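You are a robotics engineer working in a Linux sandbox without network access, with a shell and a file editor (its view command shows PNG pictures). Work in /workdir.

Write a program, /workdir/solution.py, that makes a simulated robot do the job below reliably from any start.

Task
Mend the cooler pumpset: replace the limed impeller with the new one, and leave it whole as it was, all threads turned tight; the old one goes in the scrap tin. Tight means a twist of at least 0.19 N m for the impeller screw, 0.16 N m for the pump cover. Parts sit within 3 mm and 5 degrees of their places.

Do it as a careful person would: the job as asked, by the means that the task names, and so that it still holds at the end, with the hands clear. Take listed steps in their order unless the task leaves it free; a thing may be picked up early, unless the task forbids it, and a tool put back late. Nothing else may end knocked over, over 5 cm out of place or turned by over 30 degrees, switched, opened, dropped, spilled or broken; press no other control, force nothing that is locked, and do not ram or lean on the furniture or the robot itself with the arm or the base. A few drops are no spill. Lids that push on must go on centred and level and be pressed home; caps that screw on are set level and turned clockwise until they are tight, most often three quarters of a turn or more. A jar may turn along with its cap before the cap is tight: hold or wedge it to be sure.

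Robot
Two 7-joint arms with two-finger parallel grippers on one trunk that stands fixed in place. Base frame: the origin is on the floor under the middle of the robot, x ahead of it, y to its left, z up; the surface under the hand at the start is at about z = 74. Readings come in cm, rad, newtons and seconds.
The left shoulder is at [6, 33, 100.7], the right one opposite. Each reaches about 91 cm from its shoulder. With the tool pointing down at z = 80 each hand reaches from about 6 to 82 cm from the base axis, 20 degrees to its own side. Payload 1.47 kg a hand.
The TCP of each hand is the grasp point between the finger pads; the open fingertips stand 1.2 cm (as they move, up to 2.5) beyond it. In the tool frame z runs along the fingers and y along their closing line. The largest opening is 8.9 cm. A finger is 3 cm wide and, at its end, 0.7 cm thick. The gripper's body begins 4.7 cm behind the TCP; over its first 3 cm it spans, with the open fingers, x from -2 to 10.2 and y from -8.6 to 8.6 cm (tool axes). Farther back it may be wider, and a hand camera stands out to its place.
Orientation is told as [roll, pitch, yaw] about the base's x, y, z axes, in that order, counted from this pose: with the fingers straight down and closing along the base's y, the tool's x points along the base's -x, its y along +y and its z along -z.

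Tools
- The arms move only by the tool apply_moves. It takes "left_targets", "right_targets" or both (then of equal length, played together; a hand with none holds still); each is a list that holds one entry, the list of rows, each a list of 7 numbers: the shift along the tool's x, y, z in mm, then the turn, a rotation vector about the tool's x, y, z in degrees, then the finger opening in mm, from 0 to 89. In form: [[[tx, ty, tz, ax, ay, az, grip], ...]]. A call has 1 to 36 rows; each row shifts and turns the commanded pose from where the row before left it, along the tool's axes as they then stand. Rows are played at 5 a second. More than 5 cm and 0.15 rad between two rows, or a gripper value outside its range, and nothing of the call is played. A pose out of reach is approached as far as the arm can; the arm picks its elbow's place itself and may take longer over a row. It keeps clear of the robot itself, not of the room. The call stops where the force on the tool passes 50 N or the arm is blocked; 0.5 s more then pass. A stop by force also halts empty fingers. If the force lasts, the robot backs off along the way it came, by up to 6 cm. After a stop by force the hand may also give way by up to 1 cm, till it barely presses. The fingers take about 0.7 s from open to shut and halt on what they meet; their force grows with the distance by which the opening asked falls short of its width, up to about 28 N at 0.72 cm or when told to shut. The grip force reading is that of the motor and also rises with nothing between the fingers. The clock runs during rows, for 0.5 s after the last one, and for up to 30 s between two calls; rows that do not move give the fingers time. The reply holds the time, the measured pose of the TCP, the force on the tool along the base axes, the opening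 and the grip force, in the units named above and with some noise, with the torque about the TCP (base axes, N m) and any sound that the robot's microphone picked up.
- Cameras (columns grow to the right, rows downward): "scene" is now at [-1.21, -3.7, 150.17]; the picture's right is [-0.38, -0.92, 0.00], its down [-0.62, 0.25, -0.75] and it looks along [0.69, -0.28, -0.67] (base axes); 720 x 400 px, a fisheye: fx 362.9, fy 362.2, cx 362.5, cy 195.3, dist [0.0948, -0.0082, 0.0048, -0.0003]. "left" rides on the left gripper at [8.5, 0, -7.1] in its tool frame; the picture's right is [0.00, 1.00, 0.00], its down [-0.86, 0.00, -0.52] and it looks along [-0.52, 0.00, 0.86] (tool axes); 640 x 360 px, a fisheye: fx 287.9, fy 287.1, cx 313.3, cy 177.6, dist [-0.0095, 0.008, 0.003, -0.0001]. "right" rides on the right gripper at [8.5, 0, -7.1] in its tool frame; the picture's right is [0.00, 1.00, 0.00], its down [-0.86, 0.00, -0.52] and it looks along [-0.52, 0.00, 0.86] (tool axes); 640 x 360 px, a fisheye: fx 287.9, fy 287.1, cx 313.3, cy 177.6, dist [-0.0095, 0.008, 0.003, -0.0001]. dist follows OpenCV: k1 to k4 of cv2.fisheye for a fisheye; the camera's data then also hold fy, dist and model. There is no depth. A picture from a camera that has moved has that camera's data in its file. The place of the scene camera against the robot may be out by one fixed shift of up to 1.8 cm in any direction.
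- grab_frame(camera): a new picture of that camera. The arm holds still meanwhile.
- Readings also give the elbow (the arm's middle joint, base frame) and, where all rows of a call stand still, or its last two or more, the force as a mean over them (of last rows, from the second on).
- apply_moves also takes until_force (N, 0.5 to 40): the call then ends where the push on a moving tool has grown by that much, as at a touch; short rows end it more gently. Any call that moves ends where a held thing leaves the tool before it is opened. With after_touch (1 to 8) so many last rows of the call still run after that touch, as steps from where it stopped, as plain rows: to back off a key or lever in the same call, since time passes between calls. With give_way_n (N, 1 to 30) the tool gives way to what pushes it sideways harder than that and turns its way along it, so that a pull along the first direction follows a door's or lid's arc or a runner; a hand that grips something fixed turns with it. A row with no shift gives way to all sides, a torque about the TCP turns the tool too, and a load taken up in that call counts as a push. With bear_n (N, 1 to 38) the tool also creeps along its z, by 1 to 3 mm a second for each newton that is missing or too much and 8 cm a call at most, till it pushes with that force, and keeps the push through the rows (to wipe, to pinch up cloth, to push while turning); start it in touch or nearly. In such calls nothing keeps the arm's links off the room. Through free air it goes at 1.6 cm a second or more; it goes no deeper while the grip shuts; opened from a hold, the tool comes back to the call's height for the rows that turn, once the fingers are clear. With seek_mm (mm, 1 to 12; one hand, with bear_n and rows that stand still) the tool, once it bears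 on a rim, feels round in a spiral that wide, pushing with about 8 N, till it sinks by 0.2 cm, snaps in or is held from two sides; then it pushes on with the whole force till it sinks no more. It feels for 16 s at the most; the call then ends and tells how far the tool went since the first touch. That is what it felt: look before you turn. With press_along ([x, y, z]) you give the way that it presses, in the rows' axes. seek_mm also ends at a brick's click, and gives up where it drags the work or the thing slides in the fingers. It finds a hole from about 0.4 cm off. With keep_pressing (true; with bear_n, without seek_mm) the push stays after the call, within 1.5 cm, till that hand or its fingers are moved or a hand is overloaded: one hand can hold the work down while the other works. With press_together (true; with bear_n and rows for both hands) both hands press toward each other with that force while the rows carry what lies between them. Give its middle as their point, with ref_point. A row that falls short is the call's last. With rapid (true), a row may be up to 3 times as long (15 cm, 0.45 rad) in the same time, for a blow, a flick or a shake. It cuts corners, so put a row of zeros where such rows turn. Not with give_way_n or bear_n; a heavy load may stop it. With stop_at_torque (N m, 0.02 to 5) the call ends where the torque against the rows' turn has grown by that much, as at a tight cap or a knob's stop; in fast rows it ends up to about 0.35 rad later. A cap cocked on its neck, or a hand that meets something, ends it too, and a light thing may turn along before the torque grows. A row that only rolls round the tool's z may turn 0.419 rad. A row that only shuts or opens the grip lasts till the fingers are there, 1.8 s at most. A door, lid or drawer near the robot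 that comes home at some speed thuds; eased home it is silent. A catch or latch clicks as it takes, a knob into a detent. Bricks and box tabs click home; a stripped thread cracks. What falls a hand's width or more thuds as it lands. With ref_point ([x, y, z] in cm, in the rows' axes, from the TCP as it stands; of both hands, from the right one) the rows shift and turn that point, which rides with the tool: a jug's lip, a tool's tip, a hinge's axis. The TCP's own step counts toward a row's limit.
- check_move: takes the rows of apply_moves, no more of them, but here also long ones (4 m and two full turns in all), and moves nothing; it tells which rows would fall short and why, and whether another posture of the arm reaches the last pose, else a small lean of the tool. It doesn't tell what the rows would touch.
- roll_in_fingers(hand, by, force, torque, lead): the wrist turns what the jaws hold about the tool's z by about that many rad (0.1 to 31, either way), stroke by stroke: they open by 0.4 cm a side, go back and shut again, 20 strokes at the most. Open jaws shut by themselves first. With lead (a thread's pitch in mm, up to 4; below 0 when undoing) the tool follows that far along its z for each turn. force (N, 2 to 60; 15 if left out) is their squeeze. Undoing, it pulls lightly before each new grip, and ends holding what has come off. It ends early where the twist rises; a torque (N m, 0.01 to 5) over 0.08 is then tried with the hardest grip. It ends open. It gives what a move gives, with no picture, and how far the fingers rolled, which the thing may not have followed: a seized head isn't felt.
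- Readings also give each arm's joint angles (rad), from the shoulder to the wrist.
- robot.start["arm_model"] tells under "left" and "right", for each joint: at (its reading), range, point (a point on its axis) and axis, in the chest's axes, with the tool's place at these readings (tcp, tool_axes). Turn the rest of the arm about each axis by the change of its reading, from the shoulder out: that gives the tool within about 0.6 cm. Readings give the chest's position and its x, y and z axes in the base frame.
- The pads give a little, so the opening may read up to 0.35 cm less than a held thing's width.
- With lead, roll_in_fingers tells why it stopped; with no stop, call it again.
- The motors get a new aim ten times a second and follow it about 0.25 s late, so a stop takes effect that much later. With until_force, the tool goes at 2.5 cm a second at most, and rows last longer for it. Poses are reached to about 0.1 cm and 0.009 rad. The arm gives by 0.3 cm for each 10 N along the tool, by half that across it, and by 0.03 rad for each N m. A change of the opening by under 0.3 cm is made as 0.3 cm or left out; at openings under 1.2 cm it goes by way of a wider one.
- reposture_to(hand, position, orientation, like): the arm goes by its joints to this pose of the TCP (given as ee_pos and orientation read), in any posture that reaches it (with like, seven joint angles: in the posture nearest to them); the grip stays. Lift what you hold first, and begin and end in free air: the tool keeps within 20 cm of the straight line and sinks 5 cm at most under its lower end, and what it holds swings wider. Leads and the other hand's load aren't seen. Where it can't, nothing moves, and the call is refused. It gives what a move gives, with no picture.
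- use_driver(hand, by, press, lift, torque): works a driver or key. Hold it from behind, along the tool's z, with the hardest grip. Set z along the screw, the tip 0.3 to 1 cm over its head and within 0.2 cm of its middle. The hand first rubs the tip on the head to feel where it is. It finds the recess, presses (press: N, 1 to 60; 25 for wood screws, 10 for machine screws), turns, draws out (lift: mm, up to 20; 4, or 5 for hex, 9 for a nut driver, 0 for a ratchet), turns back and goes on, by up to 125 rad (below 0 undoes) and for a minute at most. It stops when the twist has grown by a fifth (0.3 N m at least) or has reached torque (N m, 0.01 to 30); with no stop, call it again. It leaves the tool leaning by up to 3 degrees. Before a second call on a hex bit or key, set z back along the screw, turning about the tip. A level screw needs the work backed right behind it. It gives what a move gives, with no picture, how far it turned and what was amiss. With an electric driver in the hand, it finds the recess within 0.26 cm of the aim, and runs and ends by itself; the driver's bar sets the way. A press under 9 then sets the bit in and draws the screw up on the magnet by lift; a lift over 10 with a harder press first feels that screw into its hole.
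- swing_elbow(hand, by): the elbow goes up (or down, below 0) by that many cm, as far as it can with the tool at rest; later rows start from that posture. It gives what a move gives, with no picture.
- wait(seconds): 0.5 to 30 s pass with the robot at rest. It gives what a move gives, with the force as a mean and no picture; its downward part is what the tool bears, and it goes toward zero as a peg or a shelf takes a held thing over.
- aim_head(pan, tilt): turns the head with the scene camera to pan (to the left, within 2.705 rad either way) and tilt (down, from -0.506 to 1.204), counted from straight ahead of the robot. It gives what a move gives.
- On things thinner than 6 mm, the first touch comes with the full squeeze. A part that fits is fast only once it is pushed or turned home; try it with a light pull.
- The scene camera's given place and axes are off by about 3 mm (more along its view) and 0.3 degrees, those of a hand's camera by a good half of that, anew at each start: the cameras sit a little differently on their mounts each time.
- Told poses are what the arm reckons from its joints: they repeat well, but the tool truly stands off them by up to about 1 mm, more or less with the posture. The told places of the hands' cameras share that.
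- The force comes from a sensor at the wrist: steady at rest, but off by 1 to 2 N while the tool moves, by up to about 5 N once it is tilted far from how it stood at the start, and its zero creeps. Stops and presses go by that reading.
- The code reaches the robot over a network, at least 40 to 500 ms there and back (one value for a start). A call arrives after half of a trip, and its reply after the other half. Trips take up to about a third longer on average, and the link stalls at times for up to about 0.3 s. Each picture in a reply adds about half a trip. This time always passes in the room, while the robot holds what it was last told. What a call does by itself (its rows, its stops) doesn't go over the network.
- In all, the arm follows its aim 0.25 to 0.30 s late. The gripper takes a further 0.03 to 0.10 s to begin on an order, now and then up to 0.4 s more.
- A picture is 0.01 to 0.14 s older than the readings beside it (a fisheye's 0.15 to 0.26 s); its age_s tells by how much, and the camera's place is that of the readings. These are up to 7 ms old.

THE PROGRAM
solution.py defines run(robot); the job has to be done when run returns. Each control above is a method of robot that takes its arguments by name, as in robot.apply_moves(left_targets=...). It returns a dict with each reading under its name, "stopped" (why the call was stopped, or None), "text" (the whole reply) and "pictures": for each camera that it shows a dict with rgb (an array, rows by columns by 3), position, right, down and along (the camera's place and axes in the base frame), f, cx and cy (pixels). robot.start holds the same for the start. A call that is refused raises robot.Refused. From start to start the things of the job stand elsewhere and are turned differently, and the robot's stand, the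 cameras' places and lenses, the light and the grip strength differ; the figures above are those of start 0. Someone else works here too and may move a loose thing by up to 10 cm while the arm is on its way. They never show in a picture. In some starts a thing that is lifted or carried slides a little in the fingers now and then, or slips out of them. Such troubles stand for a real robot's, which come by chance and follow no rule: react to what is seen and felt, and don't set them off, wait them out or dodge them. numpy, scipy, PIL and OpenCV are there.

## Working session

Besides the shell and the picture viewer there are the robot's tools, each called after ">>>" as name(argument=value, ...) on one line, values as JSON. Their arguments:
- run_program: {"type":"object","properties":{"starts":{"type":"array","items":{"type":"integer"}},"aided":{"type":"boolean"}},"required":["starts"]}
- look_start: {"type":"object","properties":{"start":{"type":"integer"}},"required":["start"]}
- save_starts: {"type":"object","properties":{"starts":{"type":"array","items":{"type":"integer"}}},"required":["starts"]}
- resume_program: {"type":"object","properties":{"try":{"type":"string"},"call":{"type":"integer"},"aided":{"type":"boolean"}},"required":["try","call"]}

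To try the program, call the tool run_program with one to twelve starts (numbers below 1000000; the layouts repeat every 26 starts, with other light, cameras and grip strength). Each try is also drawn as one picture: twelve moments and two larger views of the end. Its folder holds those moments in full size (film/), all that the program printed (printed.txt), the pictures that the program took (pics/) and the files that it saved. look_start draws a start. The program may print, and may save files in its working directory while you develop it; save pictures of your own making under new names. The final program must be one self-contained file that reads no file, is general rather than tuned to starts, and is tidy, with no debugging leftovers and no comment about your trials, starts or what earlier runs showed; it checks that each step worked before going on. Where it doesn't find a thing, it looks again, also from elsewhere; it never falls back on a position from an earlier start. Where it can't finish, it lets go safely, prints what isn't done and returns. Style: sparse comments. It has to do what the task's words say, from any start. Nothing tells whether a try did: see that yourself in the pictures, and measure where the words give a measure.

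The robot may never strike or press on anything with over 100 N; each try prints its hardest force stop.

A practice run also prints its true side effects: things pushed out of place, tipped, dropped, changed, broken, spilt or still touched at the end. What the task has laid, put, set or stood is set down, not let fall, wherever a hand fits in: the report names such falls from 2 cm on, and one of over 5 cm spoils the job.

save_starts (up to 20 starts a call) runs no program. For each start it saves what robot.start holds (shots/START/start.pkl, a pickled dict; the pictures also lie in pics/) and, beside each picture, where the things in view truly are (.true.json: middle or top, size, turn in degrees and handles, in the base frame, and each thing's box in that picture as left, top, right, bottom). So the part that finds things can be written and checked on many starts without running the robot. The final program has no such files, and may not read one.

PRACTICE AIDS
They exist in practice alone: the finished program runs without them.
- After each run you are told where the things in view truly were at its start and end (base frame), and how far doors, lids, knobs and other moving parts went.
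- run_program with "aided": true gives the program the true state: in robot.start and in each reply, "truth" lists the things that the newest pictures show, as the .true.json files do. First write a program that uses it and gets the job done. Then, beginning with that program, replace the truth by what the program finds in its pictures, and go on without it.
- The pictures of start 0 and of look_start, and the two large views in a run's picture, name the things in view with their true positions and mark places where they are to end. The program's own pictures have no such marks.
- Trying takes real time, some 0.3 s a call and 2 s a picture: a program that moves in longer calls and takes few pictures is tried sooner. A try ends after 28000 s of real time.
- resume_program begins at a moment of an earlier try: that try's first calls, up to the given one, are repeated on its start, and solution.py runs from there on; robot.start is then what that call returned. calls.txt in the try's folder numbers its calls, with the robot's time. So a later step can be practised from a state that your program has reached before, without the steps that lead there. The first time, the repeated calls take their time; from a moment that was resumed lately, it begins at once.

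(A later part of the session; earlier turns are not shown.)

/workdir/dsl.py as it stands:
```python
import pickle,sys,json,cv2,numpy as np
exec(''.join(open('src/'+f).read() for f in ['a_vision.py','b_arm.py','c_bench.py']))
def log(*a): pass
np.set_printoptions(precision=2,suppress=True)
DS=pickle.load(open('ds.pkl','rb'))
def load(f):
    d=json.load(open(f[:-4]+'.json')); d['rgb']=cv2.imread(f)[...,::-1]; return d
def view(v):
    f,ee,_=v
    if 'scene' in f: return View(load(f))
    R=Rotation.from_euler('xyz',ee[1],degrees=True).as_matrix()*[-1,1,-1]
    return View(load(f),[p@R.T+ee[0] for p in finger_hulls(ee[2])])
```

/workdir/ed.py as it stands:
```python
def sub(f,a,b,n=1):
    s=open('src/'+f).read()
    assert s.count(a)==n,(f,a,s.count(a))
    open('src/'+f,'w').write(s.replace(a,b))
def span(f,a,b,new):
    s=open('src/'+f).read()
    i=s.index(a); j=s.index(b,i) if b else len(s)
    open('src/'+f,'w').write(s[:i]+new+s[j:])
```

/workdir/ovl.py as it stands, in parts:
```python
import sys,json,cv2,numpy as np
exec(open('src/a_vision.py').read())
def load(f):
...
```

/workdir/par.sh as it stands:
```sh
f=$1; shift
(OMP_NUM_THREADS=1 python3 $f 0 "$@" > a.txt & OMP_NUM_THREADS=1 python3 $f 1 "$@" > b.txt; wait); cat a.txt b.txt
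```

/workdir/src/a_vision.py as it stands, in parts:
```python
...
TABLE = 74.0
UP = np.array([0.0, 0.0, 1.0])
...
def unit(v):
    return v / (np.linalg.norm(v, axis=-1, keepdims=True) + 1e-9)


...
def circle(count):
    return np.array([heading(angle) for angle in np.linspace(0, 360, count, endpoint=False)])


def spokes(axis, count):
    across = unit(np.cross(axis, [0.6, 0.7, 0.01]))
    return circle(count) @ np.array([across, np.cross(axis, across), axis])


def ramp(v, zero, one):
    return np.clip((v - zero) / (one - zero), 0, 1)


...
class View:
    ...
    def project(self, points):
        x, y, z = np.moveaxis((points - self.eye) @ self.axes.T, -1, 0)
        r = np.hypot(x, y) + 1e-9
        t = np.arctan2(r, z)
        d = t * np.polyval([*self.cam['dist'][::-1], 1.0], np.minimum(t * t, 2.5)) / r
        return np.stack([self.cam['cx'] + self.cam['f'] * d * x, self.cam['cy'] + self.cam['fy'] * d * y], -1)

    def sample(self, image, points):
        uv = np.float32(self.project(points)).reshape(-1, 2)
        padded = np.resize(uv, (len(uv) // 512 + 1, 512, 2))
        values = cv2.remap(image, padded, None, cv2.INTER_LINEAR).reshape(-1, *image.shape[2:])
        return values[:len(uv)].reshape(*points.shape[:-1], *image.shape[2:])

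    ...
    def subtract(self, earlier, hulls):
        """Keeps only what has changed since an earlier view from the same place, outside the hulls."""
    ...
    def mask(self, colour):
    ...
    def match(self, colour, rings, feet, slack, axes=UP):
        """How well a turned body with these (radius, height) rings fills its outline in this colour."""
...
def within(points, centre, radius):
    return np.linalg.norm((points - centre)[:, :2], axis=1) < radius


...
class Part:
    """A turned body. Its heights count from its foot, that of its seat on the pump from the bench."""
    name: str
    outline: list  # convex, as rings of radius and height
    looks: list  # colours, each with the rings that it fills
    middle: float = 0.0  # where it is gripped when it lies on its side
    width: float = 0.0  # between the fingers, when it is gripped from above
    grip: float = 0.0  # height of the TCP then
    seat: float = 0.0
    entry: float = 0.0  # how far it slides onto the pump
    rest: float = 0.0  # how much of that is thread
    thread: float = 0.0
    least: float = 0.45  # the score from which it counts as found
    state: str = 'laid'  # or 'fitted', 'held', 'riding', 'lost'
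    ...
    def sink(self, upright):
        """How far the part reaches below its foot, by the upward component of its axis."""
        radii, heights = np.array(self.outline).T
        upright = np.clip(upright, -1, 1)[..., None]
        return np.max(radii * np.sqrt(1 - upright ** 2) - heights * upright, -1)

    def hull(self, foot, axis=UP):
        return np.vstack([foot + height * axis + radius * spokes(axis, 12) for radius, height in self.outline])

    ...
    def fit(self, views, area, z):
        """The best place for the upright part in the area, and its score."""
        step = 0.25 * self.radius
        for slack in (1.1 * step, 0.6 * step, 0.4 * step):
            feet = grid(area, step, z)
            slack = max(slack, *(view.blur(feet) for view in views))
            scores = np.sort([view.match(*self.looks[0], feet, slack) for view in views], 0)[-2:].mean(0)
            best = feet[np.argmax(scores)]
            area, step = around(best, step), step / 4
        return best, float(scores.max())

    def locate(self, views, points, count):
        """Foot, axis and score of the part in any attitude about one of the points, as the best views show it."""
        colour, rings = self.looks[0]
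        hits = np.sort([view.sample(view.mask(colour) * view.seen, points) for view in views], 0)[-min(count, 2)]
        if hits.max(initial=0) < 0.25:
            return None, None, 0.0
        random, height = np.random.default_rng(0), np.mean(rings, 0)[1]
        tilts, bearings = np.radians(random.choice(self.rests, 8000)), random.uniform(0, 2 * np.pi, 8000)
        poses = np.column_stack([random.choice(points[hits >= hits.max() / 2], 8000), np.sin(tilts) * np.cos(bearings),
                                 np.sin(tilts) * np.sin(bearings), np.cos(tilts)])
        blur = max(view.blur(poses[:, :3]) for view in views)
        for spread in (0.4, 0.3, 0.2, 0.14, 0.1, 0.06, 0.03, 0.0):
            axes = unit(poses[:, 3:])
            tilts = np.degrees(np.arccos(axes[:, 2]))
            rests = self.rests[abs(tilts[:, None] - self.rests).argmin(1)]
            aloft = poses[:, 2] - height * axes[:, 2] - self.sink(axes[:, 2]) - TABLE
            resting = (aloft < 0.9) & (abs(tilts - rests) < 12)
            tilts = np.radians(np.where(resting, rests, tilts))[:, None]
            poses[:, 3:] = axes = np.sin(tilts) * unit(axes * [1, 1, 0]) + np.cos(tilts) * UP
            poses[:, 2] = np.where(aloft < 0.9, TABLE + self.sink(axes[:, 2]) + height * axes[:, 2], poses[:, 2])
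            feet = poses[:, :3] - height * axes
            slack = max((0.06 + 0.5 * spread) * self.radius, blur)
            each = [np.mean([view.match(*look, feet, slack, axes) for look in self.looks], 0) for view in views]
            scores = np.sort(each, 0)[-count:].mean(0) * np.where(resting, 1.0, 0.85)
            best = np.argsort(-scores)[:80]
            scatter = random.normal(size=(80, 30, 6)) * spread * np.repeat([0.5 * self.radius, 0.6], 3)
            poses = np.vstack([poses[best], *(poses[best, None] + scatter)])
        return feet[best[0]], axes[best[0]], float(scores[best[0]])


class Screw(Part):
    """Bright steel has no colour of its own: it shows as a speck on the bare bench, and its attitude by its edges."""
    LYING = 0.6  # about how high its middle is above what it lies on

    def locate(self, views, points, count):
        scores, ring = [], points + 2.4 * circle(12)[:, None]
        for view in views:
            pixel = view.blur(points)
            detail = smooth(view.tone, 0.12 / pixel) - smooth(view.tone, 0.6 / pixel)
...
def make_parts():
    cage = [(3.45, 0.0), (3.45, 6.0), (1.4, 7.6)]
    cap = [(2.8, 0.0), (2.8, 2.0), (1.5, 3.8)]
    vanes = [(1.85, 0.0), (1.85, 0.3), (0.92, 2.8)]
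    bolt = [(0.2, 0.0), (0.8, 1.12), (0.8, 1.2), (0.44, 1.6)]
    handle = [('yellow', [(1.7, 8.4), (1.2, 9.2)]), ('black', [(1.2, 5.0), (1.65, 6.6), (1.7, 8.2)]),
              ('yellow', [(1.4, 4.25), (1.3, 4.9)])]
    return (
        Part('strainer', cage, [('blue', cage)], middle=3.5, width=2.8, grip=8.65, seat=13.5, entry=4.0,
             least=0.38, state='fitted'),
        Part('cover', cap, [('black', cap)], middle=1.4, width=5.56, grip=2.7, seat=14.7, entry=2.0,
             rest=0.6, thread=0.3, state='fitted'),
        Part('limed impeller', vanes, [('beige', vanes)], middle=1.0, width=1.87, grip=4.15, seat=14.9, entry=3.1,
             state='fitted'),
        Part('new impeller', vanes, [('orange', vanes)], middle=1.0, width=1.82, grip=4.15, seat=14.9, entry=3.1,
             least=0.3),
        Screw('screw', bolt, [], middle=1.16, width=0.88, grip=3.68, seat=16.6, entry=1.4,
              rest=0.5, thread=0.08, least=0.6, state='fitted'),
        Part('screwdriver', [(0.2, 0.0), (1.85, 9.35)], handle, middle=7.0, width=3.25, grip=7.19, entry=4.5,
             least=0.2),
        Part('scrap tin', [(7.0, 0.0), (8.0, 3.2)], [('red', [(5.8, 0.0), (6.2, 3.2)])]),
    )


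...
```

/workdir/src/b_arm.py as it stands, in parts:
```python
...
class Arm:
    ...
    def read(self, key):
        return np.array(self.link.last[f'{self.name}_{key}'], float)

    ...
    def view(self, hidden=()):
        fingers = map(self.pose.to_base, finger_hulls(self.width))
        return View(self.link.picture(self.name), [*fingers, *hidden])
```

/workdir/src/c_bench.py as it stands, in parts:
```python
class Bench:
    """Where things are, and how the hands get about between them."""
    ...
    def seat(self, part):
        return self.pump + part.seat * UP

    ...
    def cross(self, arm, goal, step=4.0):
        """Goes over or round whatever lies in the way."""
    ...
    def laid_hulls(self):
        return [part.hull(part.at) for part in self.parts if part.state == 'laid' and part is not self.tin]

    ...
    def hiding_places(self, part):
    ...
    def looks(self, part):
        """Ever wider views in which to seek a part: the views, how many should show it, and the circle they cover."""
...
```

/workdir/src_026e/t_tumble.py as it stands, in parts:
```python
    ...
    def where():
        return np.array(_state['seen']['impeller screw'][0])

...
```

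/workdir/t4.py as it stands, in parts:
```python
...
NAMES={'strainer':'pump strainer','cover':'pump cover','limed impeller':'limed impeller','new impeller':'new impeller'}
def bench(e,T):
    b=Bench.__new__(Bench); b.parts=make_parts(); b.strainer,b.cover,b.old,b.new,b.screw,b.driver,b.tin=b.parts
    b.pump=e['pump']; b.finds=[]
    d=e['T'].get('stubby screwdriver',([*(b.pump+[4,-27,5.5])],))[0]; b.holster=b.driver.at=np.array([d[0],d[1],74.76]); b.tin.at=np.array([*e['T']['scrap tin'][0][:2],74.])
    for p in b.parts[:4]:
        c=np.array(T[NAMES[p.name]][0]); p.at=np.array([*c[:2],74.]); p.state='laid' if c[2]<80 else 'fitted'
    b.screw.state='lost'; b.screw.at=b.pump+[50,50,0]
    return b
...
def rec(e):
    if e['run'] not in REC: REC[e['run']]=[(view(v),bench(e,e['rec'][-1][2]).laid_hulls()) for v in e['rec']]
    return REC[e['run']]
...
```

```bash
cd /workdir; cat > t9.py <<'E'
from t4 import *
from collections import Counter
half=int(sys.argv[1])
N={'screwdriver':'stubby screwdriver',**NAMES}
P={p.name:p for p in make_parts()}
for i,e in enumerate([e for e in DS if e['part']!='screw']):
    if i%2!=half: continue
    p=P[e['part']]; T=e['T'][N[p.name]]; c=np.array(T[0])
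    b=Bench.__new__(Bench); b.parts=make_parts(); b.screw=None; b.pump=e['pump'] if e['pump'] is not None else np.array([65,-5,74.]); b.holster=b.pump+[4,-27,0]
    pts=b.hiding_places(p)
    try:
        if e['kind']=='near': vs=[view(v) for v in e['views']]; r=p.locate(vs,pts[within(pts,e['guess'],16)],3)
        elif e['kind']=='over':
            vs=[view(v) for v in e['views']]; r=p.locate(vs,pts,2); r2=p.locate(vs[:1],pts,1)
        else:
            bb=bench(e,e['T']); bb.old.state='lost'; known=bb.laid_hulls()+[bb.cover.hull(bb.seat(bb.cover))]
            vs=[view(v).subtract(old,known+h) for v,(old,h) in zip(e['views'],rec(e))]; r=p.locate(vs,pts[within(pts,b.pump,40)],2)
    except Exception as x: print(i,'ERR',x); continue
    f=lambda r:'none' if r[0] is None else 's%.2f d%.1f t%.0f'%(r[2],np.linalg.norm(r[0]+p.height/2*r[1]-c),np.degrees(np.arccos(r[1][2])))
    print(e['run'][4:],e['n'],e['kind'],p.name,'old s%.2f'%e['score'],'new',f(r),f(r2) if e['kind']=='over' else '','true t%.0f'%T[1],c,flush=True)
E
time sh par.sh t9.py | sort | cut -c1-170
```

```text
start364 104 over new impeller old s0.87 new s0.62 d0.3 t7 s0.81 d6.2 t2 true t0 [65.1 -5.  93.2]
start364 57 near new impeller old s0.00 new none  true t0 [65.1 -5.  93.2]
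start364 64 over new impeller old s0.00 new s0.64 d0.2 t11 s0.82 d26.4 t90 true t0 [65.1 -5.  93.2]
start364 70 over new impeller old s0.00 new s0.64 d0.6 t16 s0.84 d26.8 t90 true t0 [65.1 -5.  93.2]
start364 76 over new impeller old s0.00 new s0.62 d0.3 t4 s0.81 d7.3 t2 true t0 [65.1 -5.  93.2]
start364 82 over new impeller old s0.00 new s0.64 d0.3 t10 s0.81 d26.4 t90 true t0 [65.1 -5.  93.2]
start364 88 over new impeller old s0.88 new s0.64 d0.5 t17 s0.81 d5.6 t6 true t0 [65.1 -5.  93.2]
start364 97 near new impeller old s0.00 new s0.60 d0.3 t5  true t0 [65.1 -5.  93.2]
start365 121 changes limed impeller old s0.73 new s0.73 d0.2 t0  true t0 [50.1  2.  75.4]
start365 127 near limed impeller old s0.53 new s0.54 d0.0 t0  true t0 [50.1  2.  75.4]
start368 57 near cover old s0.52 new s0.51 d0.3 t0  true t0 [67.3 20.7 75.9]
start368 72 near screwdriver old s0.34 new s0.29 d0.7 t80  true t0 [72.7 -3.1 75.6]
start372 58 near screwdriver old s0.00 new none  true t38 [ 93.  -10.3  75.7]
start372 65 over screwdriver old s0.33 new s0.30 d6.0 t45 s0.45 d11.4 t128 true t38 [ 93.  -10.3  75.7]
start375 206 changes limed impeller old s0.80 new s0.81 d0.4 t0  true t0 [44.6  1.3 75.4]
start375 212 near limed impeller old s0.87 new s0.83 d0.1 t0  true t0 [44.6  1.3 75.4]
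start376 128 near strainer old s0.00 new none  true t142 [ 39.3 -18.9  77.7]
start376 135 over strainer old s0.38 new s0.37 d58.5 t126 s0.92 d1.6 t142 true t142 [ 39.3 -18.9  77.7]
start376 59 near screwdriver old s0.35 new s0.34 d0.6 t80  true t78 [ 72.5 -42.9  75.4]
start376 65 near screwdriver old s0.36 new s0.33 d0.6 t80  true t78 [ 72.5 -42.9  75.4]
start376 77 near screwdriver old s0.35 new s0.33 d0.7 t80  true t78 [40.6 12.1 75.4]
start376 87 near screwdriver old s0.33 new s0.28 d0.6 t80  true t78 [41.  12.9 75.4]
start376 93 near screwdriver old s0.36 new s0.32 d0.6 t80  true t78 [41.  12.9 75.4]
start378 106 near screwdriver old s0.34 new s0.33 d0.9 t79  true t115 [ 54.7 -19.6  75.5]
start378 116 near screwdriver old s0.43 new s0.37 d4.3 t80  true t22 [40.5  0.8 75.6]
start378 122 near screwdriver old s0.42 new s0.35 d0.6 t92  true t22 [40.5  0.8 75.6]
start378 151 near cover old s0.81 new s0.77 d0.1 t0  true t0 [ 56.4 -17.2  75.9]
start378 160 over screwdriver old s0.34 new s0.29 d4.7 t80 s0.31 d3.9 t80 true t100 [ 65.7 -39.   75.4]
start378 169 near screwdriver old s0.33 new s0.30 d1.3 t101  true t100 [ 65.7 -39.   75.4]
start378 191 over screwdriver old s0.38 new s0.38 d3.8 t80 s0.37 d1.4 t80 true t0 [ 59.9 -37.   75.6]
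start378 200 near screwdriver old s0.36 new s0.34 d0.7 t95  true t0 [ 59.9 -37.   75.6]
start378 227 over screwdriver old s0.32 new s0.28 d0.2 t80 s0.31 d1.3 t80 true t154 [ 65.6 -53.4  75. ]
start378 236 near screwdriver old s0.42 new s0.35 d1.1 t92  true t154 [ 65.6 -53.4  75. ]
start378 256 over screwdriver old s0.46 new s0.43 d3.8 t83 s0.49 d8.1 t80 true t166 [ 69.5 -32.7  79.9]
start378 265 near screwdriver old s0.37 new s0.36 d0.7 t79  true t166 [ 69.5 -32.7  79.9]
start378 271 near screwdriver old s0.40 new s0.38 d0.7 t79  true t166 [ 69.5 -32.7  79.9]
start378 297 near screwdriver old s0.27 new s0.25 d0.4 t79  true t82 [ 62.5 -17.3  76.1]
start378 303 near screwdriver old s0.34 new s0.33 d0.5 t99  true t82 [ 62.5 -17.3  76.1]
start378 315 near screwdriver old s0.34 new s0.32 d4.4 t104  true t100 [ 56.6 -41.3  75.4]
start378 325 near screwdriver old s0.36 new s0.31 d1.0 t92  true t78 [ 58.5 -48.2  75.4]
start378 331 near screwdriver old s0.33 new s0.32 d0.7 t92  true t78 [ 58.5 -48.2  75.4]
start378 344 near screwdriver old s0.35 new s0.33 d4.4 t104  true t78 [ 57.2 -41.6  75.4]
start378 61 near cover old s0.55 new s0.53 d0.8 t126  true t20 [ 57.  -21.4  76.7]
start378 73 near cover old s0.71 new s0.63 d0.3 t0  true t0 [ 55.8 -43.3  75.9]
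start378 91 near screwdriver old s0.00 new none  true t115 [ 54.7 -19.6  75.5]
start378 98 over screwdriver old s0.35 new s0.35 d0.6 t80 s0.44 d1.3 t80 true t115 [ 54.7 -19.6  75.5]
start381 63 near screwdriver old s0.30 new s0.30 d0.2 t3  true t83 [ 73.6 -41.8  79.5]
start381 69 near screwdriver old s0.26 new s0.25 d0.7 t5  true t83 [ 73.6 -41.8  79.5]
start381 84 near screwdriver old s0.00 new none  true t0 [ 81.2 -57.1  75.6]
start381 91 over screwdriver old s0.31 new s0.30 d1.1 t80 s0.37 d1.4 t80 true t0 [ 81.2 -57.1  75.6]
start384 136 changes limed impeller old s0.82 new s0.80 d0.1 t0  true t0 [52.9  4.9 75.4]
start384 142 near limed impeller old s0.70 new s0.71 d0.1 t0  true t0 [52.9  4.9 75.4]
real	1m11.353s
user	1m59.586s
sys	0m6.419s
```

```bash
cd /workdir; cat > t10.py <<'E'
from t4 import *
p=make_parts()[5]
rows=[]
for n in map(int,sys.argv[1:]):
    e=next(e for e in DS if e['n']==n and e['run'].endswith('378'))
    b=Bench.__new__(Bench); b.parts=make_parts(); b.screw=None; b.pump=e['pump']; b.holster=b.pump+[4,-27,0]
    pts=b.hiding_places(p); vs=[view(v) for v in e['views']]; f,a,s=p.locate(vs,pts[within(pts,e['guess'],16)],3)
    ims=[]
    print(n,f,a,s,[[round(float(V.match(*l,f[None],0.12,a[None])[0]),2) for l in p.looks] for V in vs])
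    for V,v in zip(vs,e['views']):
        im=cv2.imread(v[0]); u=np.int32(V.project(f+5*a)); im=cv2.resize(cv2.copyMakeBorder(im,100,100,100,100,0)[u[1]+25:u[1]+175,u[0]+25:u[0]+175],None,fx=2,fy=2,interpolation=cv2.INTER_CUBIC)
        for col,rings in p.looks:
            for r,h in rings:
                for q in V.project(f+h*a+r*spokes(a,24)): cv2.circle(im,tuple(np.int32((q-u+75)*2)),1,(0,0,255) if col=='yellow' else (0,255,0),-1)
        cv2.circle(im,tuple(np.int32((V.project(f)-u+75)*2)),3,(255,0,0),-1)
        ims.append(im)
    rows.append(np.hstack(ims))
cv2.imwrite('v/a.png',np.vstack(rows))
E
python3 t10.py 116 315 344 325
```

```text
116 [32.52  4.5  74.2 ] [ 0.92 -0.34  0.17] 0.37179407477378845 [[0.24, 0.25, 0.15], [0.51, 0.59, 0.29], [0.46, 0.43, 0.5]]
315 [ 59.95 -33.28  78.07] [-0.35 -0.9  -0.24] 0.3235193774104118 [[0.19, 0.25, 0.68], [0.43, 0.43, 0.31], [0.56, 0.59, 0.06]]
344 [ 59.81 -33.38  78.02] [-0.35 -0.9  -0.24] 0.3255375251173973 [[0.17, 0.23, 0.67], [0.49, 0.46, 0.35], [0.51, 0.58, 0.07]]
325 [ 54.43 -49.99  76.19] [ 0.84  0.54 -0.04] 0.31091147661209106 [[0.21, 0.27, 0.27], [0.22, 0.47, 0.39], [0.12, 0.68, 0.75]]
```

View /workdir/v/a.png

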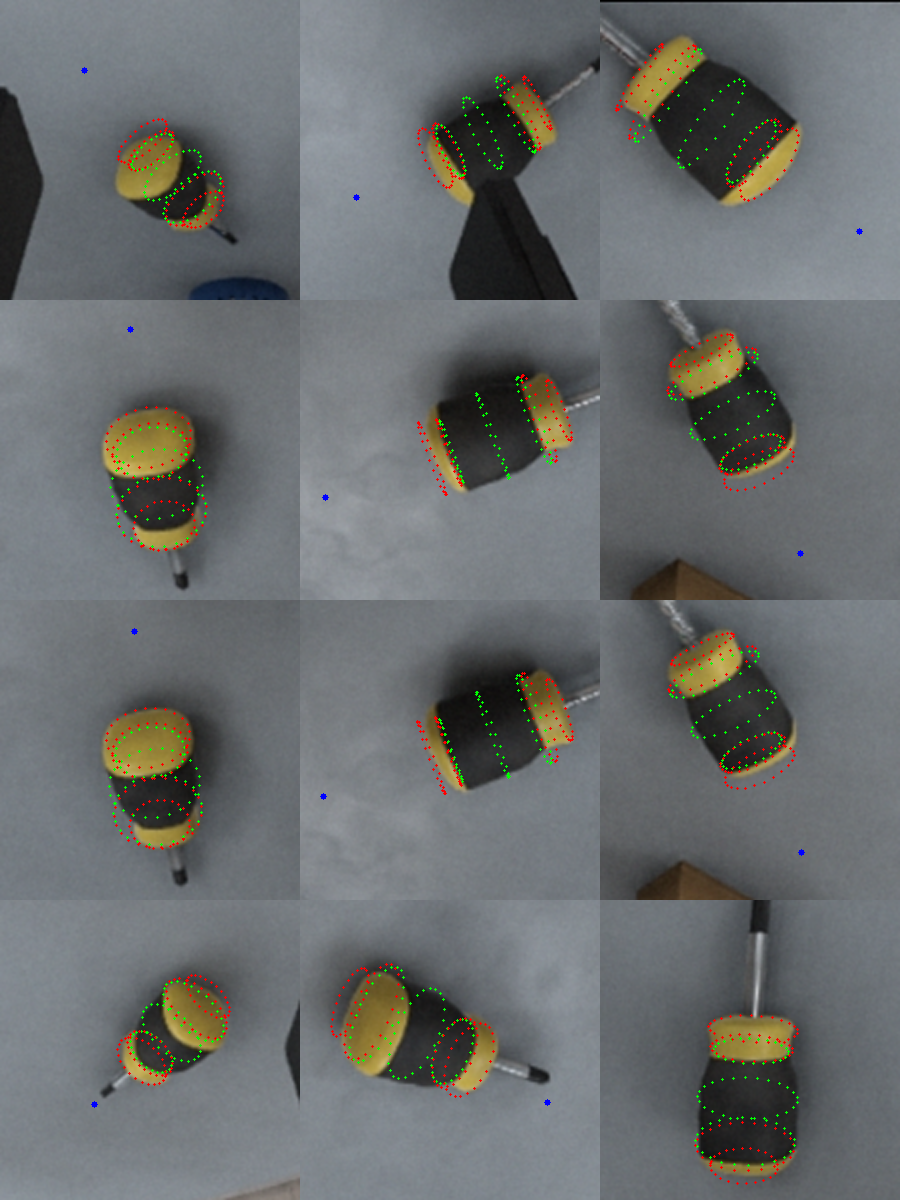

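```bash
cd /workdir; cat > e1.py <<'E'
from ed import *
sub('a_vision.py','''    looks: list  # colours, each with the rings that it fills
''','''    look: tuple  # a colour and the rings that it fills
''')
sub('a_vision.py','view.match(*self.looks[0], feet, slack)','view.match(*self.look, feet, slack)')
sub('a_vision.py','''    def locate(self, views, points, count):
        """Foot, axis and score of the part in any attitude about one of the points, as the best views show it."""
        colour, rings = self.looks[0]
''','''    def likeness(self, view, feet, slack, axes):
        return view.match(*self.look, feet, slack, axes)

    def locate(self, views, points, count):
        """Foot, axis and score of the part in any attitude about one of the points, as the best views show it."""
        colour, rings = self.look
''')
sub('a_vision.py','''            each = [np.mean([view.match(*look, feet, slack, axes) for look in self.looks], 0) for view in views]
''','''            each = [self.likeness(view, feet, slack, axes) for view in views]
''')
sub('a_vision.py','''class Screw(Part):''','''class Driver(Part):
    """Its ends are told apart by the yellow and black bands of its handle and by its black tip."""
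    HANDLE = [(1.35, 4.25), (1.68, 6.8), (1.7, 8.4), (1.2, 9.2)]
    # Radius, height, the angle between the surface's normal and the axis, and a weight: yellow above zero.
    BANDS = np.array([(0.0, 0.6, 90, -1), (0.9, 4.25, 180, 1), (1.35, 4.6, 90, 1), (1.35, 5.4, 100, -1),
                      (1.65, 6.7, 90, -0.5), (1.68, 7.9, 90, -1), (1.55, 8.7, 65, 1), (0.9, 9.3, 0, 1)])

    def likeness(self, view, feet, slack, axes):
        yellow, black = view.mask('yellow'), view.mask('black')
        view.masks.setdefault('handle', np.minimum(yellow + black, 1))
        radii, heights, angles, weights = self.BANDS.T[..., None, None, None]
        to_eye = unit(view.eye - feet - self.middle * axes)
        across = unit(np.cross(to_eye, axes + 1e-4))
        ring = np.array([x * np.cross(axes, across) + y * across for x, y, _ in circle(10)])
        points = feet + heights * axes + radii * ring
        normals = np.sin(np.radians(angles)) * ring + np.cos(np.radians(angles)) * axes
        shown = weights[..., 0] * ramp(np.sum(normals * to_eye, -1), 0.15, 0.7) * view.sample(view.seen, points)
        bands = np.sum(shown * view.sample(yellow - black, points), (0, 1)) / np.maximum(abs(shown).sum((0, 1)), 10)
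        return (bands + view.match('handle', self.HANDLE, feet, slack, axes)) / 2


class Screw(Part):''')
sub('a_vision.py','''    handle = [('yellow', [(1.7, 8.4), (1.2, 9.2)]), ('black', [(1.2, 5.0), (1.65, 6.6), (1.7, 8.2)]),
              ('yellow', [(1.4, 4.25), (1.3, 4.9)])]
''','')
s=open('src/a_vision.py').read()
for a in ("('blue', cage)","('black', cap)","('beige', vanes)","('orange', vanes)","('red', [(5.8, 0.0), (6.2, 3.2)])"):
    assert '['+a+']' in s,a; s=s.replace('['+a+']',a)
s=s.replace("Screw('screw', bolt, [], ","Screw('screw', bolt, (), ")
s=s.replace("""        Part('screwdriver', [(0.2, 0.0), (1.85, 9.35)], handle, middle=7.0, width=3.25, grip=7.19, entry=4.5,
             least=0.2),""","""        Driver('screwdriver', [(0.2, 0.0), (1.85, 9.35)], ('yellow', Driver.HANDLE[2:]), middle=7.0, width=3.25,
               grip=7.19, entry=4.5),""")
open('src/a_vision.py','w').write(s)
E
python3 e1.py
cat > t10.py <<'E'
from t4 import *
import time
p=make_parts()[5]
ims=[]; half=int(sys.argv[1])
for i,e in enumerate([e for e in DS if e['part']=='screwdriver']):
    if i%2!=half: continue
    b=Bench.__new__(Bench); b.parts=make_parts(); b.screw=None; b.pump=e['pump']; b.holster=b.pump+[4,-27,0]
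    pts=b.hiding_places(p); vs=[view(v) for v in e['views']]; t0=time.time()
    f,a,s=p.locate(vs,pts[within(pts,e['guess'],16)],3) if e['kind']=='near' else p.locate(vs,pts,2)
    if f is None: continue
    T=e['T']['stubby screwdriver']
    print(e['run'][-3:],e['n'],e['kind'],'s%.2f t%.0f d%.1f'%(s,np.degrees(np.arccos(a[2])),np.linalg.norm(f+4.67*a-T[0])),f,'%.1fs'%(time.time()-t0))
    k=np.argmax([np.linalg.norm(V.project(f)-V.project(f+9*a))*V.sample(V.seen,(f+7*a)[None])[0] for V in vs]); V=vs[k]
    im=cv2.imread(e['views'][k][0]); u=np.int32(V.project(f+5*a)); im=cv2.resize(cv2.copyMakeBorder(im,200,200,200,200,0)[u[1]+120:u[1]+280,u[0]+120:u[0]+280],None,fx=1.25,fy=1.25,interpolation=cv2.INTER_CUBIC)
    for r,h in p.HANDLE:
        for q in V.project(f+h*a+r*spokes(a,24)): cv2.circle(im,tuple(np.int32((q-u+80)*1.25)),0,(0,0,255),-1)
    cv2.circle(im,tuple(np.int32((V.project(f)-u+80)*1.25)),2,(255,0,0),-1)
    cv2.putText(im,'%s %d'%(e['run'][-3:],e['n']),(2,12),0,0.4,(255,255,255)); ims.append(im)
while len(ims)%6: ims.append(0*ims[0])
cv2.imwrite(f'v/a{half}.png',np.vstack([np.hstack(ims[k:k+6]) for k in range(0,len(ims),6)]))
E
sh par.sh t10.py | sort; python3 -c "
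import cv2,numpy as np
cv2.imwrite('v/a.png',np.vstack([cv2.imread('v/a0.png'),cv2.imread('v/a1.png')]))"
```

```text
368 72 near s0.52 t80 d0.7 [72.41 -7.3  74.2 ] 2.6s
372 65 over s0.53 t66 d2.4 [ 94.83 -10.65  74.18] 2.1s
376 59 near s0.60 t80 d0.6 [ 68.88 -45.3   74.2 ] 2.6s
376 65 near s0.55 t80 d0.7 [ 68.89 -45.19  74.2 ] 1.7s
376 77 near s0.58 t80 d0.5 [42.5   8.29 74.2 ] 2.2s
376 87 near s0.55 t80 d0.6 [42.69  8.98 74.2 ] 1.7s
376 93 near s0.58 t80 d0.5 [43.18  9.17 74.2 ] 1.7s
378 106 near s0.50 t93 d0.8 [ 56.02 -23.66  76.36] 1.7s
378 116 near s0.58 t80 d0.8 [44.53 -0.73 74.2 ] 2.4s
378 122 near s0.56 t80 d0.9 [44.45 -0.41 74.2 ] 1.9s
378 160 over s0.57 t80 d4.5 [ 68.45 -47.65  74.2 ] 1.9s
378 169 near s0.44 t80 d0.4 [ 64.88 -34.31  74.2 ] 1.7s
378 191 over s0.40 t80 d3.7 [ 57.06 -44.75  74.2 ] 1.7s
378 200 near s0.47 t80 d0.6 [ 62.12 -33.13  74.2 ] 1.7s
378 227 over s0.48 t80 d0.3 [ 69.99 -55.52  74.2 ] 1.7s
378 236 near s0.53 t80 d0.4 [ 69.5  -54.86  74.2 ] 1.7s
378 256 over s0.50 t83 d0.3 [ 69.75 -37.25  79.53] 1.7s
378 265 near s0.60 t83 d0.7 [ 69.67 -37.09  79.94] 1.7s
378 271 near s0.62 t84 d0.7 [ 69.56 -37.12  80.13] 1.7s
378 297 near s0.40 t95 d0.4 [ 57.84 -17.24  76.66] 1.9s
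378 303 near s0.51 t94 d0.4 [ 57.82 -17.61  76.51] 1.8s
378 315 near s0.49 t92 d0.8 [ 55.12 -45.35  76.25] 1.8s
378 325 near s0.46 t80 d0.7 [ 54.92 -50.4   74.2 ] 1.7s
378 331 near s0.49 t92 d0.8 [ 54.66 -50.37  76.18] 1.6s
378 344 near s0.48 t80 d0.7 [ 55.99 -45.43  74.2 ] 1.7s
378 98 over s0.39 t80 d0.6 [ 56.31 -23.46  74.2 ] 2.2s
381 63 near s0.48 t4 d0.7 [ 74.54 -42.02  74.92] 1.7s
381 69 near s0.57 t3 d0.6 [ 74.44 -42.1   74.99] 2.0s
381 91 over s0.40 t80 d0.6 [ 83.2  -61.42  74.2 ] 1.9s
```

View /workdir/v/a.png

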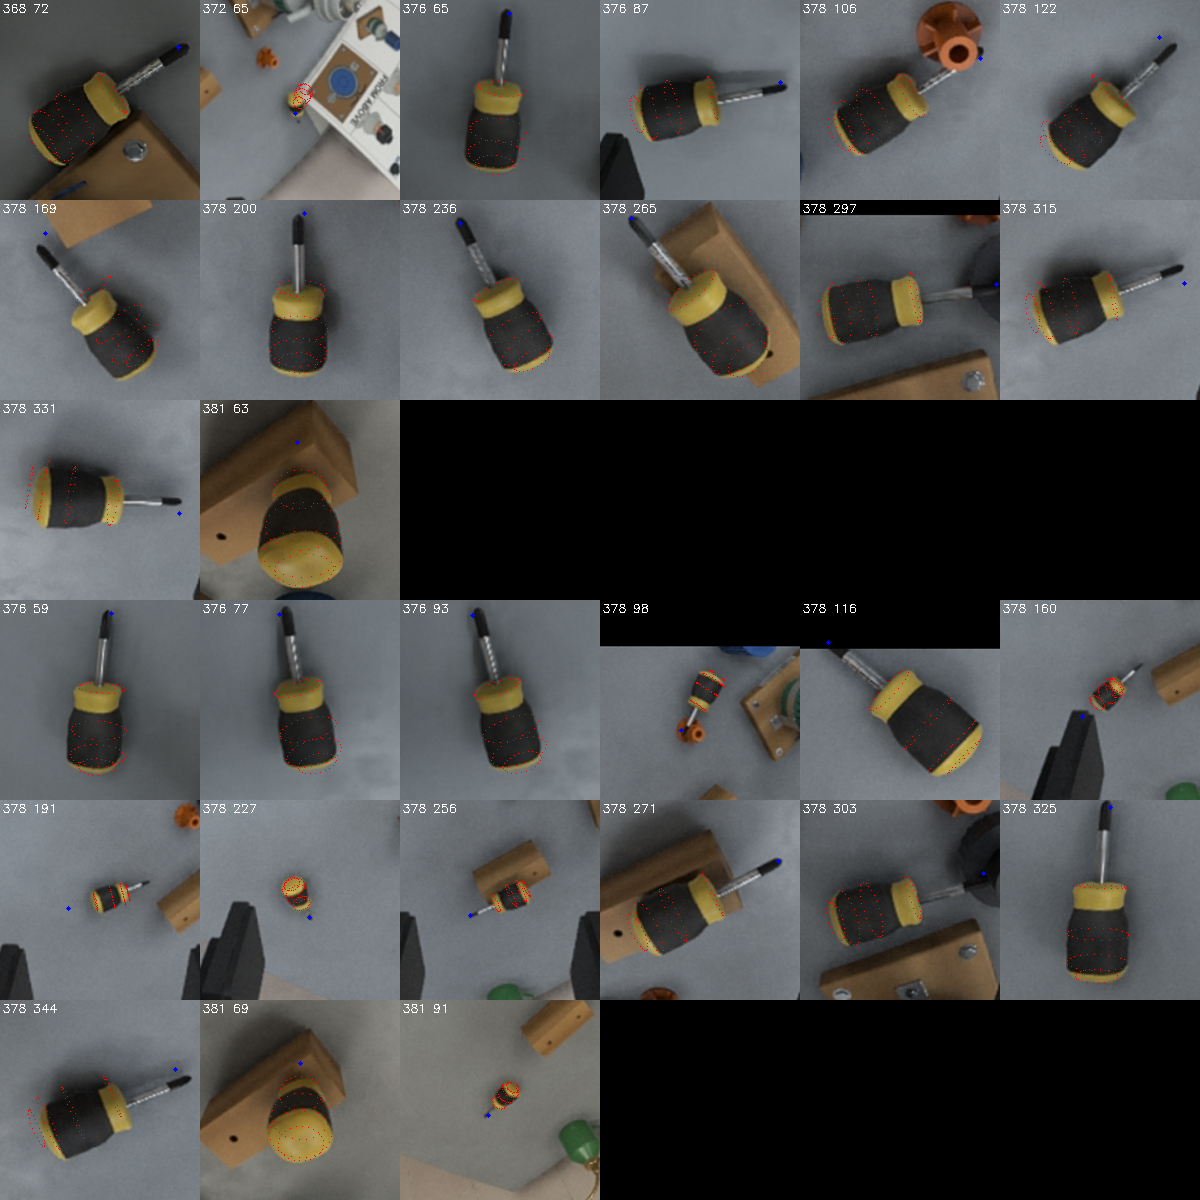

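```bash
cd /workdir; cat > t11.py <<'E'
from t4 import *
from scipy.optimize import minimize
p=make_parts()[5]
half=int(sys.argv[1])
for i,e in enumerate([e for e in DS if e['part']=='screwdriver' and e['kind']=='near' and e['foot'] is not None]):
    if i%2!=half: continue
    vs=[view(v) for v in e['views']]
    b=Bench.__new__(Bench); b.parts=make_parts(); b.screw=None; b.pump=e['pump']; b.holster=b.pump+[4,-27,0]
    pts=b.hiding_places(p); f,a,s=p.locate(vs,pts[within(pts,e['guess'],16)],3)
    # free refinement
    R=np.random.default_rng(0); x=np.append(f+6*a,a)[None]
    for sp in (0.3,0.2,0.15,0.1,0.07,0.05,0.03,0.02,0.02):
        x=np.vstack([x,*(x[:,None]+R.normal(size=(len(x),1500//len(x),6))*sp*np.repeat([1,0.3],3))]); ax=unit(x[:,3:])
        sc=np.mean([p.likeness(V,x[:,:3]-6*ax,0.15,ax) for V in vs],0); o=np.argsort(-sc)[:30]; x=x[o]; best=sc[o[0]]
    a2=unit(x[0,3:]); f2=x[0,:3]-6*a2
    print(e['run'][-3:],e['n'],'s%.2f t%.0f'%(s,np.degrees(np.arccos(a[2]))),f,'-> s%.2f t%.1f'%(best,np.degrees(np.arccos(a2[2]))),f2,'z7 %.2f'%(f2+7*a2)[2],'daz %.1f'%np.degrees(np.angle(complex(*a2[:2])/complex(*a[:2]))))
E
sh par.sh t11.py | sort
```

```text
368 72 s0.52 t80 [72.41 -7.3  74.2 ] -> s0.60 t83.8 [72.17 -7.36 74.9 ] z7 75.66 daz -1.6
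376 59 s0.60 t80 [ 68.88 -45.3   74.2 ] -> s0.70 t83.8 [ 68.68 -45.17  74.68] z7 75.43 daz -1.6
376 65 s0.55 t80 [ 68.89 -45.19  74.2 ] -> s0.65 t82.9 [ 68.91 -45.24  74.77] z7 75.64 daz 0.0
376 77 s0.58 t80 [42.5   8.29 74.2 ] -> s0.65 t82.1 [42.08  8.05 74.68] z7 75.65 daz -3.4
376 87 s0.55 t80 [42.69  8.98 74.2 ] -> s0.65 t81.9 [42.68  8.86 74.8 ] z7 75.78 daz 0.2
376 93 s0.58 t80 [43.18  9.17 74.2 ] -> s0.65 t84.4 [42.75  8.66 74.78] z7 75.47 daz -4.8
378 106 s0.50 t93 [ 56.02 -23.66  76.36] -> s0.63 t86.9 [ 56.12 -23.65  75.73] z7 76.11 daz 1.0
378 116 s0.58 t80 [44.53 -0.73 74.2 ] -> s0.75 t77.6 [43.95 -1.27 74.65] z7 76.14 daz -6.4
378 122 s0.56 t80 [44.45 -0.41 74.2 ] -> s0.76 t82.0 [44.39 -0.89 74.96] z7 75.93 daz -1.9
378 169 s0.44 t80 [ 64.88 -34.31  74.2 ] -> s0.68 t84.6 [ 64.45 -34.71  75.39] z7 76.05 daz 0.3
378 200 s0.47 t80 [ 62.12 -33.13  74.2 ] -> s0.73 t83.6 [ 61.73 -33.01  75.15] z7 75.93 daz 2.5
378 236 s0.53 t80 [ 69.5  -54.86  74.2 ] -> s0.76 t83.3 [ 69.64 -55.12  75.1 ] z7 75.92 daz -1.2
378 265 s0.60 t83 [ 69.67 -37.09  79.94] -> s0.74 t82.9 [ 69.64 -37.07  79.98] z7 80.85 daz -0.1
378 271 s0.62 t84 [ 69.56 -37.12  80.13] -> s0.77 t84.8 [ 69.62 -37.13  80.19] z7 80.82 daz 0.6
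378 297 s0.40 t95 [ 57.84 -17.24  76.66] -> s0.49 t95.9 [ 57.85 -17.18  76.74] z7 76.02 daz -0.2
378 303 s0.51 t94 [ 57.82 -17.61  76.51] -> s0.62 t94.4 [ 57.84 -17.46  76.56] z7 76.02 daz -1.1
378 315 s0.49 t92 [ 55.12 -45.35  76.25] -> s0.70 t83.8 [ 55.46 -45.54  75.28] z7 76.04 daz 3.5
378 325 s0.46 t80 [ 54.92 -50.4   74.2 ] -> s0.70 t83.2 [ 54.78 -50.56  75.14] z7 75.96 daz 0.8
378 331 s0.49 t92 [ 54.66 -50.37  76.18] -> s0.72 t83.8 [ 54.8  -50.52  75.33] z7 76.09 daz 2.0
378 344 s0.48 t80 [ 55.99 -45.43  74.2 ] -> s0.70 t82.1 [ 55.7  -45.75  75.04] z7 76.01 daz 0.0
381 63 s0.48 t4 [ 74.54 -42.02  74.92] -> s0.63 t2.9 [ 74.35 -41.85  74.81] z7 81.80 daz 10.3
381 69 s0.57 t3 [ 74.44 -42.1   74.99] -> s0.70 t4.1 [ 74.53 -42.11  74.97] z7 81.95 daz 0.7
```

```bash
cd /workdir; cat > e1.py <<'E'
from ed import *
span('a_vision.py','''        random, height = np.random.default_rng(0)''','''class Driver(Part):''','''        random = np.random.default_rng(0)
        tilts, bearings = np.radians(random.choice(self.rests, 8000)), random.uniform(0, 2 * np.pi, 8000)
        axes = np.column_stack([np.sin(tilts) * np.cos(bearings), np.sin(tilts) * np.sin(bearings), np.cos(tilts)])
        middles = random.choice(points[hits >= hits.max() / 2], 8000) + (self.middle - np.mean(rings, 0)[1]) * axes
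        blur = max(view.blur(middles) for view in views)
        for spread in (0.4, 0.3, 0.2, 0.14, 0.1, 0.07, 0.05, 0.03, 0.02, 0.0):
            tilts = np.degrees(np.arccos(axes[:, 2]))
            rests = self.rests[abs(tilts[:, None] - self.rests).argmin(1)]
            aloft = middles[:, 2] - self.middle * axes[:, 2] - self.sink(axes[:, 2]) - TABLE
            resting = (aloft < 0.9) & (abs(tilts - rests) < 8)
            tilts = np.radians(np.where(resting, rests, tilts))[:, None]
            axes = np.sin(tilts) * unit(axes * [1, 1, 0]) + np.cos(tilts) * UP
            middles[:, 2] += np.maximum(-0.4 - aloft, 0)
            slack = max((0.06 + 0.5 * spread) * self.radius, blur)
            each = [self.likeness(view, middles - self.middle * axes, slack, axes) for view in views]
            scores = np.sort(each, 0)[-count:].mean(0) * np.where(resting, 1.0, 0.85)
            best = np.repeat(np.argsort(-scores)[:int(20 + 200 * spread)], 30)
            scatter = random.normal(size=(2, len(best), 3)) * spread * (np.arange(len(best)) % 30 > 0)[:, None]
            middles, axes = middles[best] + 0.5 * self.radius * scatter[0], unit(axes[best] + 0.6 * scatter[1])
        foot, axis = middles[0] - self.middle * axes[0], axes[0]
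        if aloft[best[0]] < 0.9:
            foot[2] = TABLE + self.sink(axis[2])
        return foot, axis, float(scores.max())


''')
sub('a_vision.py',"[(0.2, 0.0), (1.85, 9.35)]","[(0.72, 0.0), (1.87, 9.35)]")
E
python3 e1.py; sed -n 185,225p src/a_vision.py; sh par.sh t11.py | sort
```

```text
        return np.max(radii * np.sqrt(1 - upright ** 2) - heights * upright, -1)

    def hull(self, foot, axis=UP):
        return np.vstack([foot + height * axis + radius * spokes(axis, 12) for radius, height in self.outline])

    def lose(self, near, why):
        self.state, self.at = 'lost', near
        return Trouble(why)

    def fit(self, views, area, z):
        """The best place for the upright part in the area, and its score."""
        step = 0.25 * self.radius
        for slack in (1.1 * step, 0.6 * step, 0.4 * step):
            feet = grid(area, step, z)
            slack = max(slack, *(view.blur(feet) for view in views))
            scores = np.sort([view.match(*self.look, feet, slack) for view in views], 0)[-2:].mean(0)
            best = feet[np.argmax(scores)]
            area, step = around(best, step), step / 4
        return best, float(scores.max())

    def likeness(self, view, feet, slack, axes):
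        return view.match(*self.look, feet, slack, axes)

    def locate(self, views, points, count):
        """Foot, axis and score of the part in any attitude about one of the points, as the best views show it."""
        colour, rings = self.look
        hits = np.sort([view.sample(view.mask(colour) * view.seen, points) for view in views], 0)[-min(count, 2)]
        if hits.max(initial=0) < 0.25:
            return None, None, 0.0
        random = np.random.default_rng(0)
        tilts, bearings = np.radians(random.choice(self.rests, 8000)), random.uniform(0, 2 * np.pi, 8000)
        axes = np.column_stack([np.sin(tilts) * np.cos(bearings), np.sin(tilts) * np.sin(bearings), np.cos(tilts)])
        middles = random.choice(points[hits >= hits.max() / 2], 8000) + (self.middle - np.mean(rings, 0)[1]) * axes
        blur = max(view.blur(middles) for view in views)
        for spread in (0.4, 0.3, 0.2, 0.14, 0.1, 0.07, 0.05, 0.03, 0.02, 0.0):
            tilts = np.degrees(np.arccos(axes[:, 2]))
            rests = self.rests[abs(tilts[:, None] - self.rests).argmin(1)]
            aloft = middles[:, 2] - self.middle * axes[:, 2] - self.sink(axes[:, 2]) - TABLE
            resting = (aloft < 0.9) & (abs(tilts - rests) < 8)
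            tilts = np.radians(np.where(resting, rests, tilts))[:, None]
            axes = np.sin(tilts) * unit(axes * [1, 1, 0]) + np.cos(tilts) * UP
368 72 s0.59 t83 [72.05 -7.34 74.71] -> s0.60 t83.9 [72.16 -7.36 74.9 ] z7 75.65 daz 1.1
376 59 s0.66 t83 [ 68.69 -45.17  74.71] -> s0.70 t84.0 [ 68.68 -45.2   74.67] z7 75.41 daz 0.3
376 65 s0.61 t83 [ 68.9  -45.22  74.71] -> s0.66 t82.7 [ 68.93 -45.24  74.76] z7 75.65 daz 0.3
376 77 s0.63 t83 [41.93  8.   74.71] -> s0.65 t81.9 [42.07  8.05 74.65] z7 75.63 daz 1.0
376 87 s0.64 t83 [42.68  8.85 74.71] -> s0.65 t82.2 [42.7   8.86 74.86] z7 75.81 daz 0.8
376 93 s0.62 t83 [42.72  8.72 74.71] -> s0.65 t83.2 [42.73  8.69 74.63] z7 75.46 daz -1.0
378 106 s0.58 t83 [ 56.32 -23.57  74.71] -> s0.63 t87.1 [ 56.13 -23.64  75.76] z7 76.11 daz -2.2
378 116 s0.71 t83 [44.35 -0.93 74.71] -> s0.75 t77.4 [43.93 -1.3  74.63] z7 76.15 daz -5.4
378 122 s0.74 t83 [44.38 -0.98 74.71] -> s0.76 t81.9 [44.39 -0.91 74.94] z7 75.92 daz 0.3
378 169 s0.65 t83 [ 64.44 -34.71  74.71] -> s0.68 t84.5 [ 64.44 -34.7   75.38] z7 76.05 daz 0.3
378 200 s0.72 t83 [ 61.78 -33.    74.71] -> s0.74 t83.7 [ 61.72 -33.    75.17] z7 75.94 daz 0.3
378 236 s0.74 t83 [ 69.6  -55.14  74.71] -> s0.76 t83.3 [ 69.63 -55.13  75.1 ] z7 75.91 daz 0.2
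378 265 s0.60 t83 [ 69.62 -37.08  79.98] -> s0.74 t82.8 [ 69.66 -37.06  79.96] z7 80.84 daz 0.2
378 271 s0.62 t84 [ 69.61 -37.11  80.11] -> s0.77 t84.9 [ 69.61 -37.13  80.19] z7 80.81 daz 0.2
378 297 s0.41 t83 [ 58.03 -17.02  74.71] -> s0.49 t95.9 [ 57.85 -17.16  76.74] z7 76.02 daz 0.7
378 303 s0.53 t83 [ 58.15 -16.47  74.71] -> s0.62 t94.3 [ 57.84 -17.44  76.57] z7 76.04 daz 9.3
378 315 s0.66 t83 [ 55.48 -45.52  74.71] -> s0.70 t84.0 [ 55.45 -45.54  75.3 ] z7 76.04 daz -0.7
378 325 s0.66 t83 [ 54.78 -50.56  74.71] -> s0.70 t83.2 [ 54.78 -50.56  75.13] z7 75.96 daz -0.0
378 331 s0.69 t83 [ 54.79 -50.51  74.71] -> s0.72 t83.4 [ 54.79 -50.49  75.29] z7 76.09 daz -0.4
378 344 s0.66 t83 [ 55.66 -45.77  74.71] -> s0.70 t82.1 [ 55.69 -45.75  75.04] z7 76.01 daz 0.3Traceback (most recent call last):
  File "/workdir/t11.py", line 16, in <module>
    print(e['run'][-3:],e['n'],'s%.2f t%.0f'%(s,np.degrees(np.arccos(a[2]))),f,'-> s%.2f t%.1f'%(best,np.degrees(np.arccos(a2[2]))),f2,'z7 %.2f'%(f2+7*a2)[2],'daz %.1f'%np.degrees(np.angle(complex(*a2[:2])/complex(*a[:2]))))
                                                                                                                                                                                             ~~~~~~~~~~~~~~~~^~~~~~~~~~~~~~~~
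ZeroDivisionError: complex division by zero
Traceback (most recent call last):
  File "/workdir/t11.py", line 16, in <module>
    print(e['run'][-3:],e['n'],'s%.2f t%.0f'%(s,np.degrees(np.arccos(a[2]))),f,'-> s%.2f t%.1f'%(best,np.degrees(np.arccos(a2[2]))),f2,'z7 %.2f'%(f2+7*a2)[2],'daz %.1f'%np.degrees(np.angle(complex(*a2[:2])/complex(*a[:2]))))
                                                                                                                                                                                             ~~~~~~~~~~~~~~~~^~~~~~~~~~~~~~~~
ZeroDivisionError: complex division by zero
```

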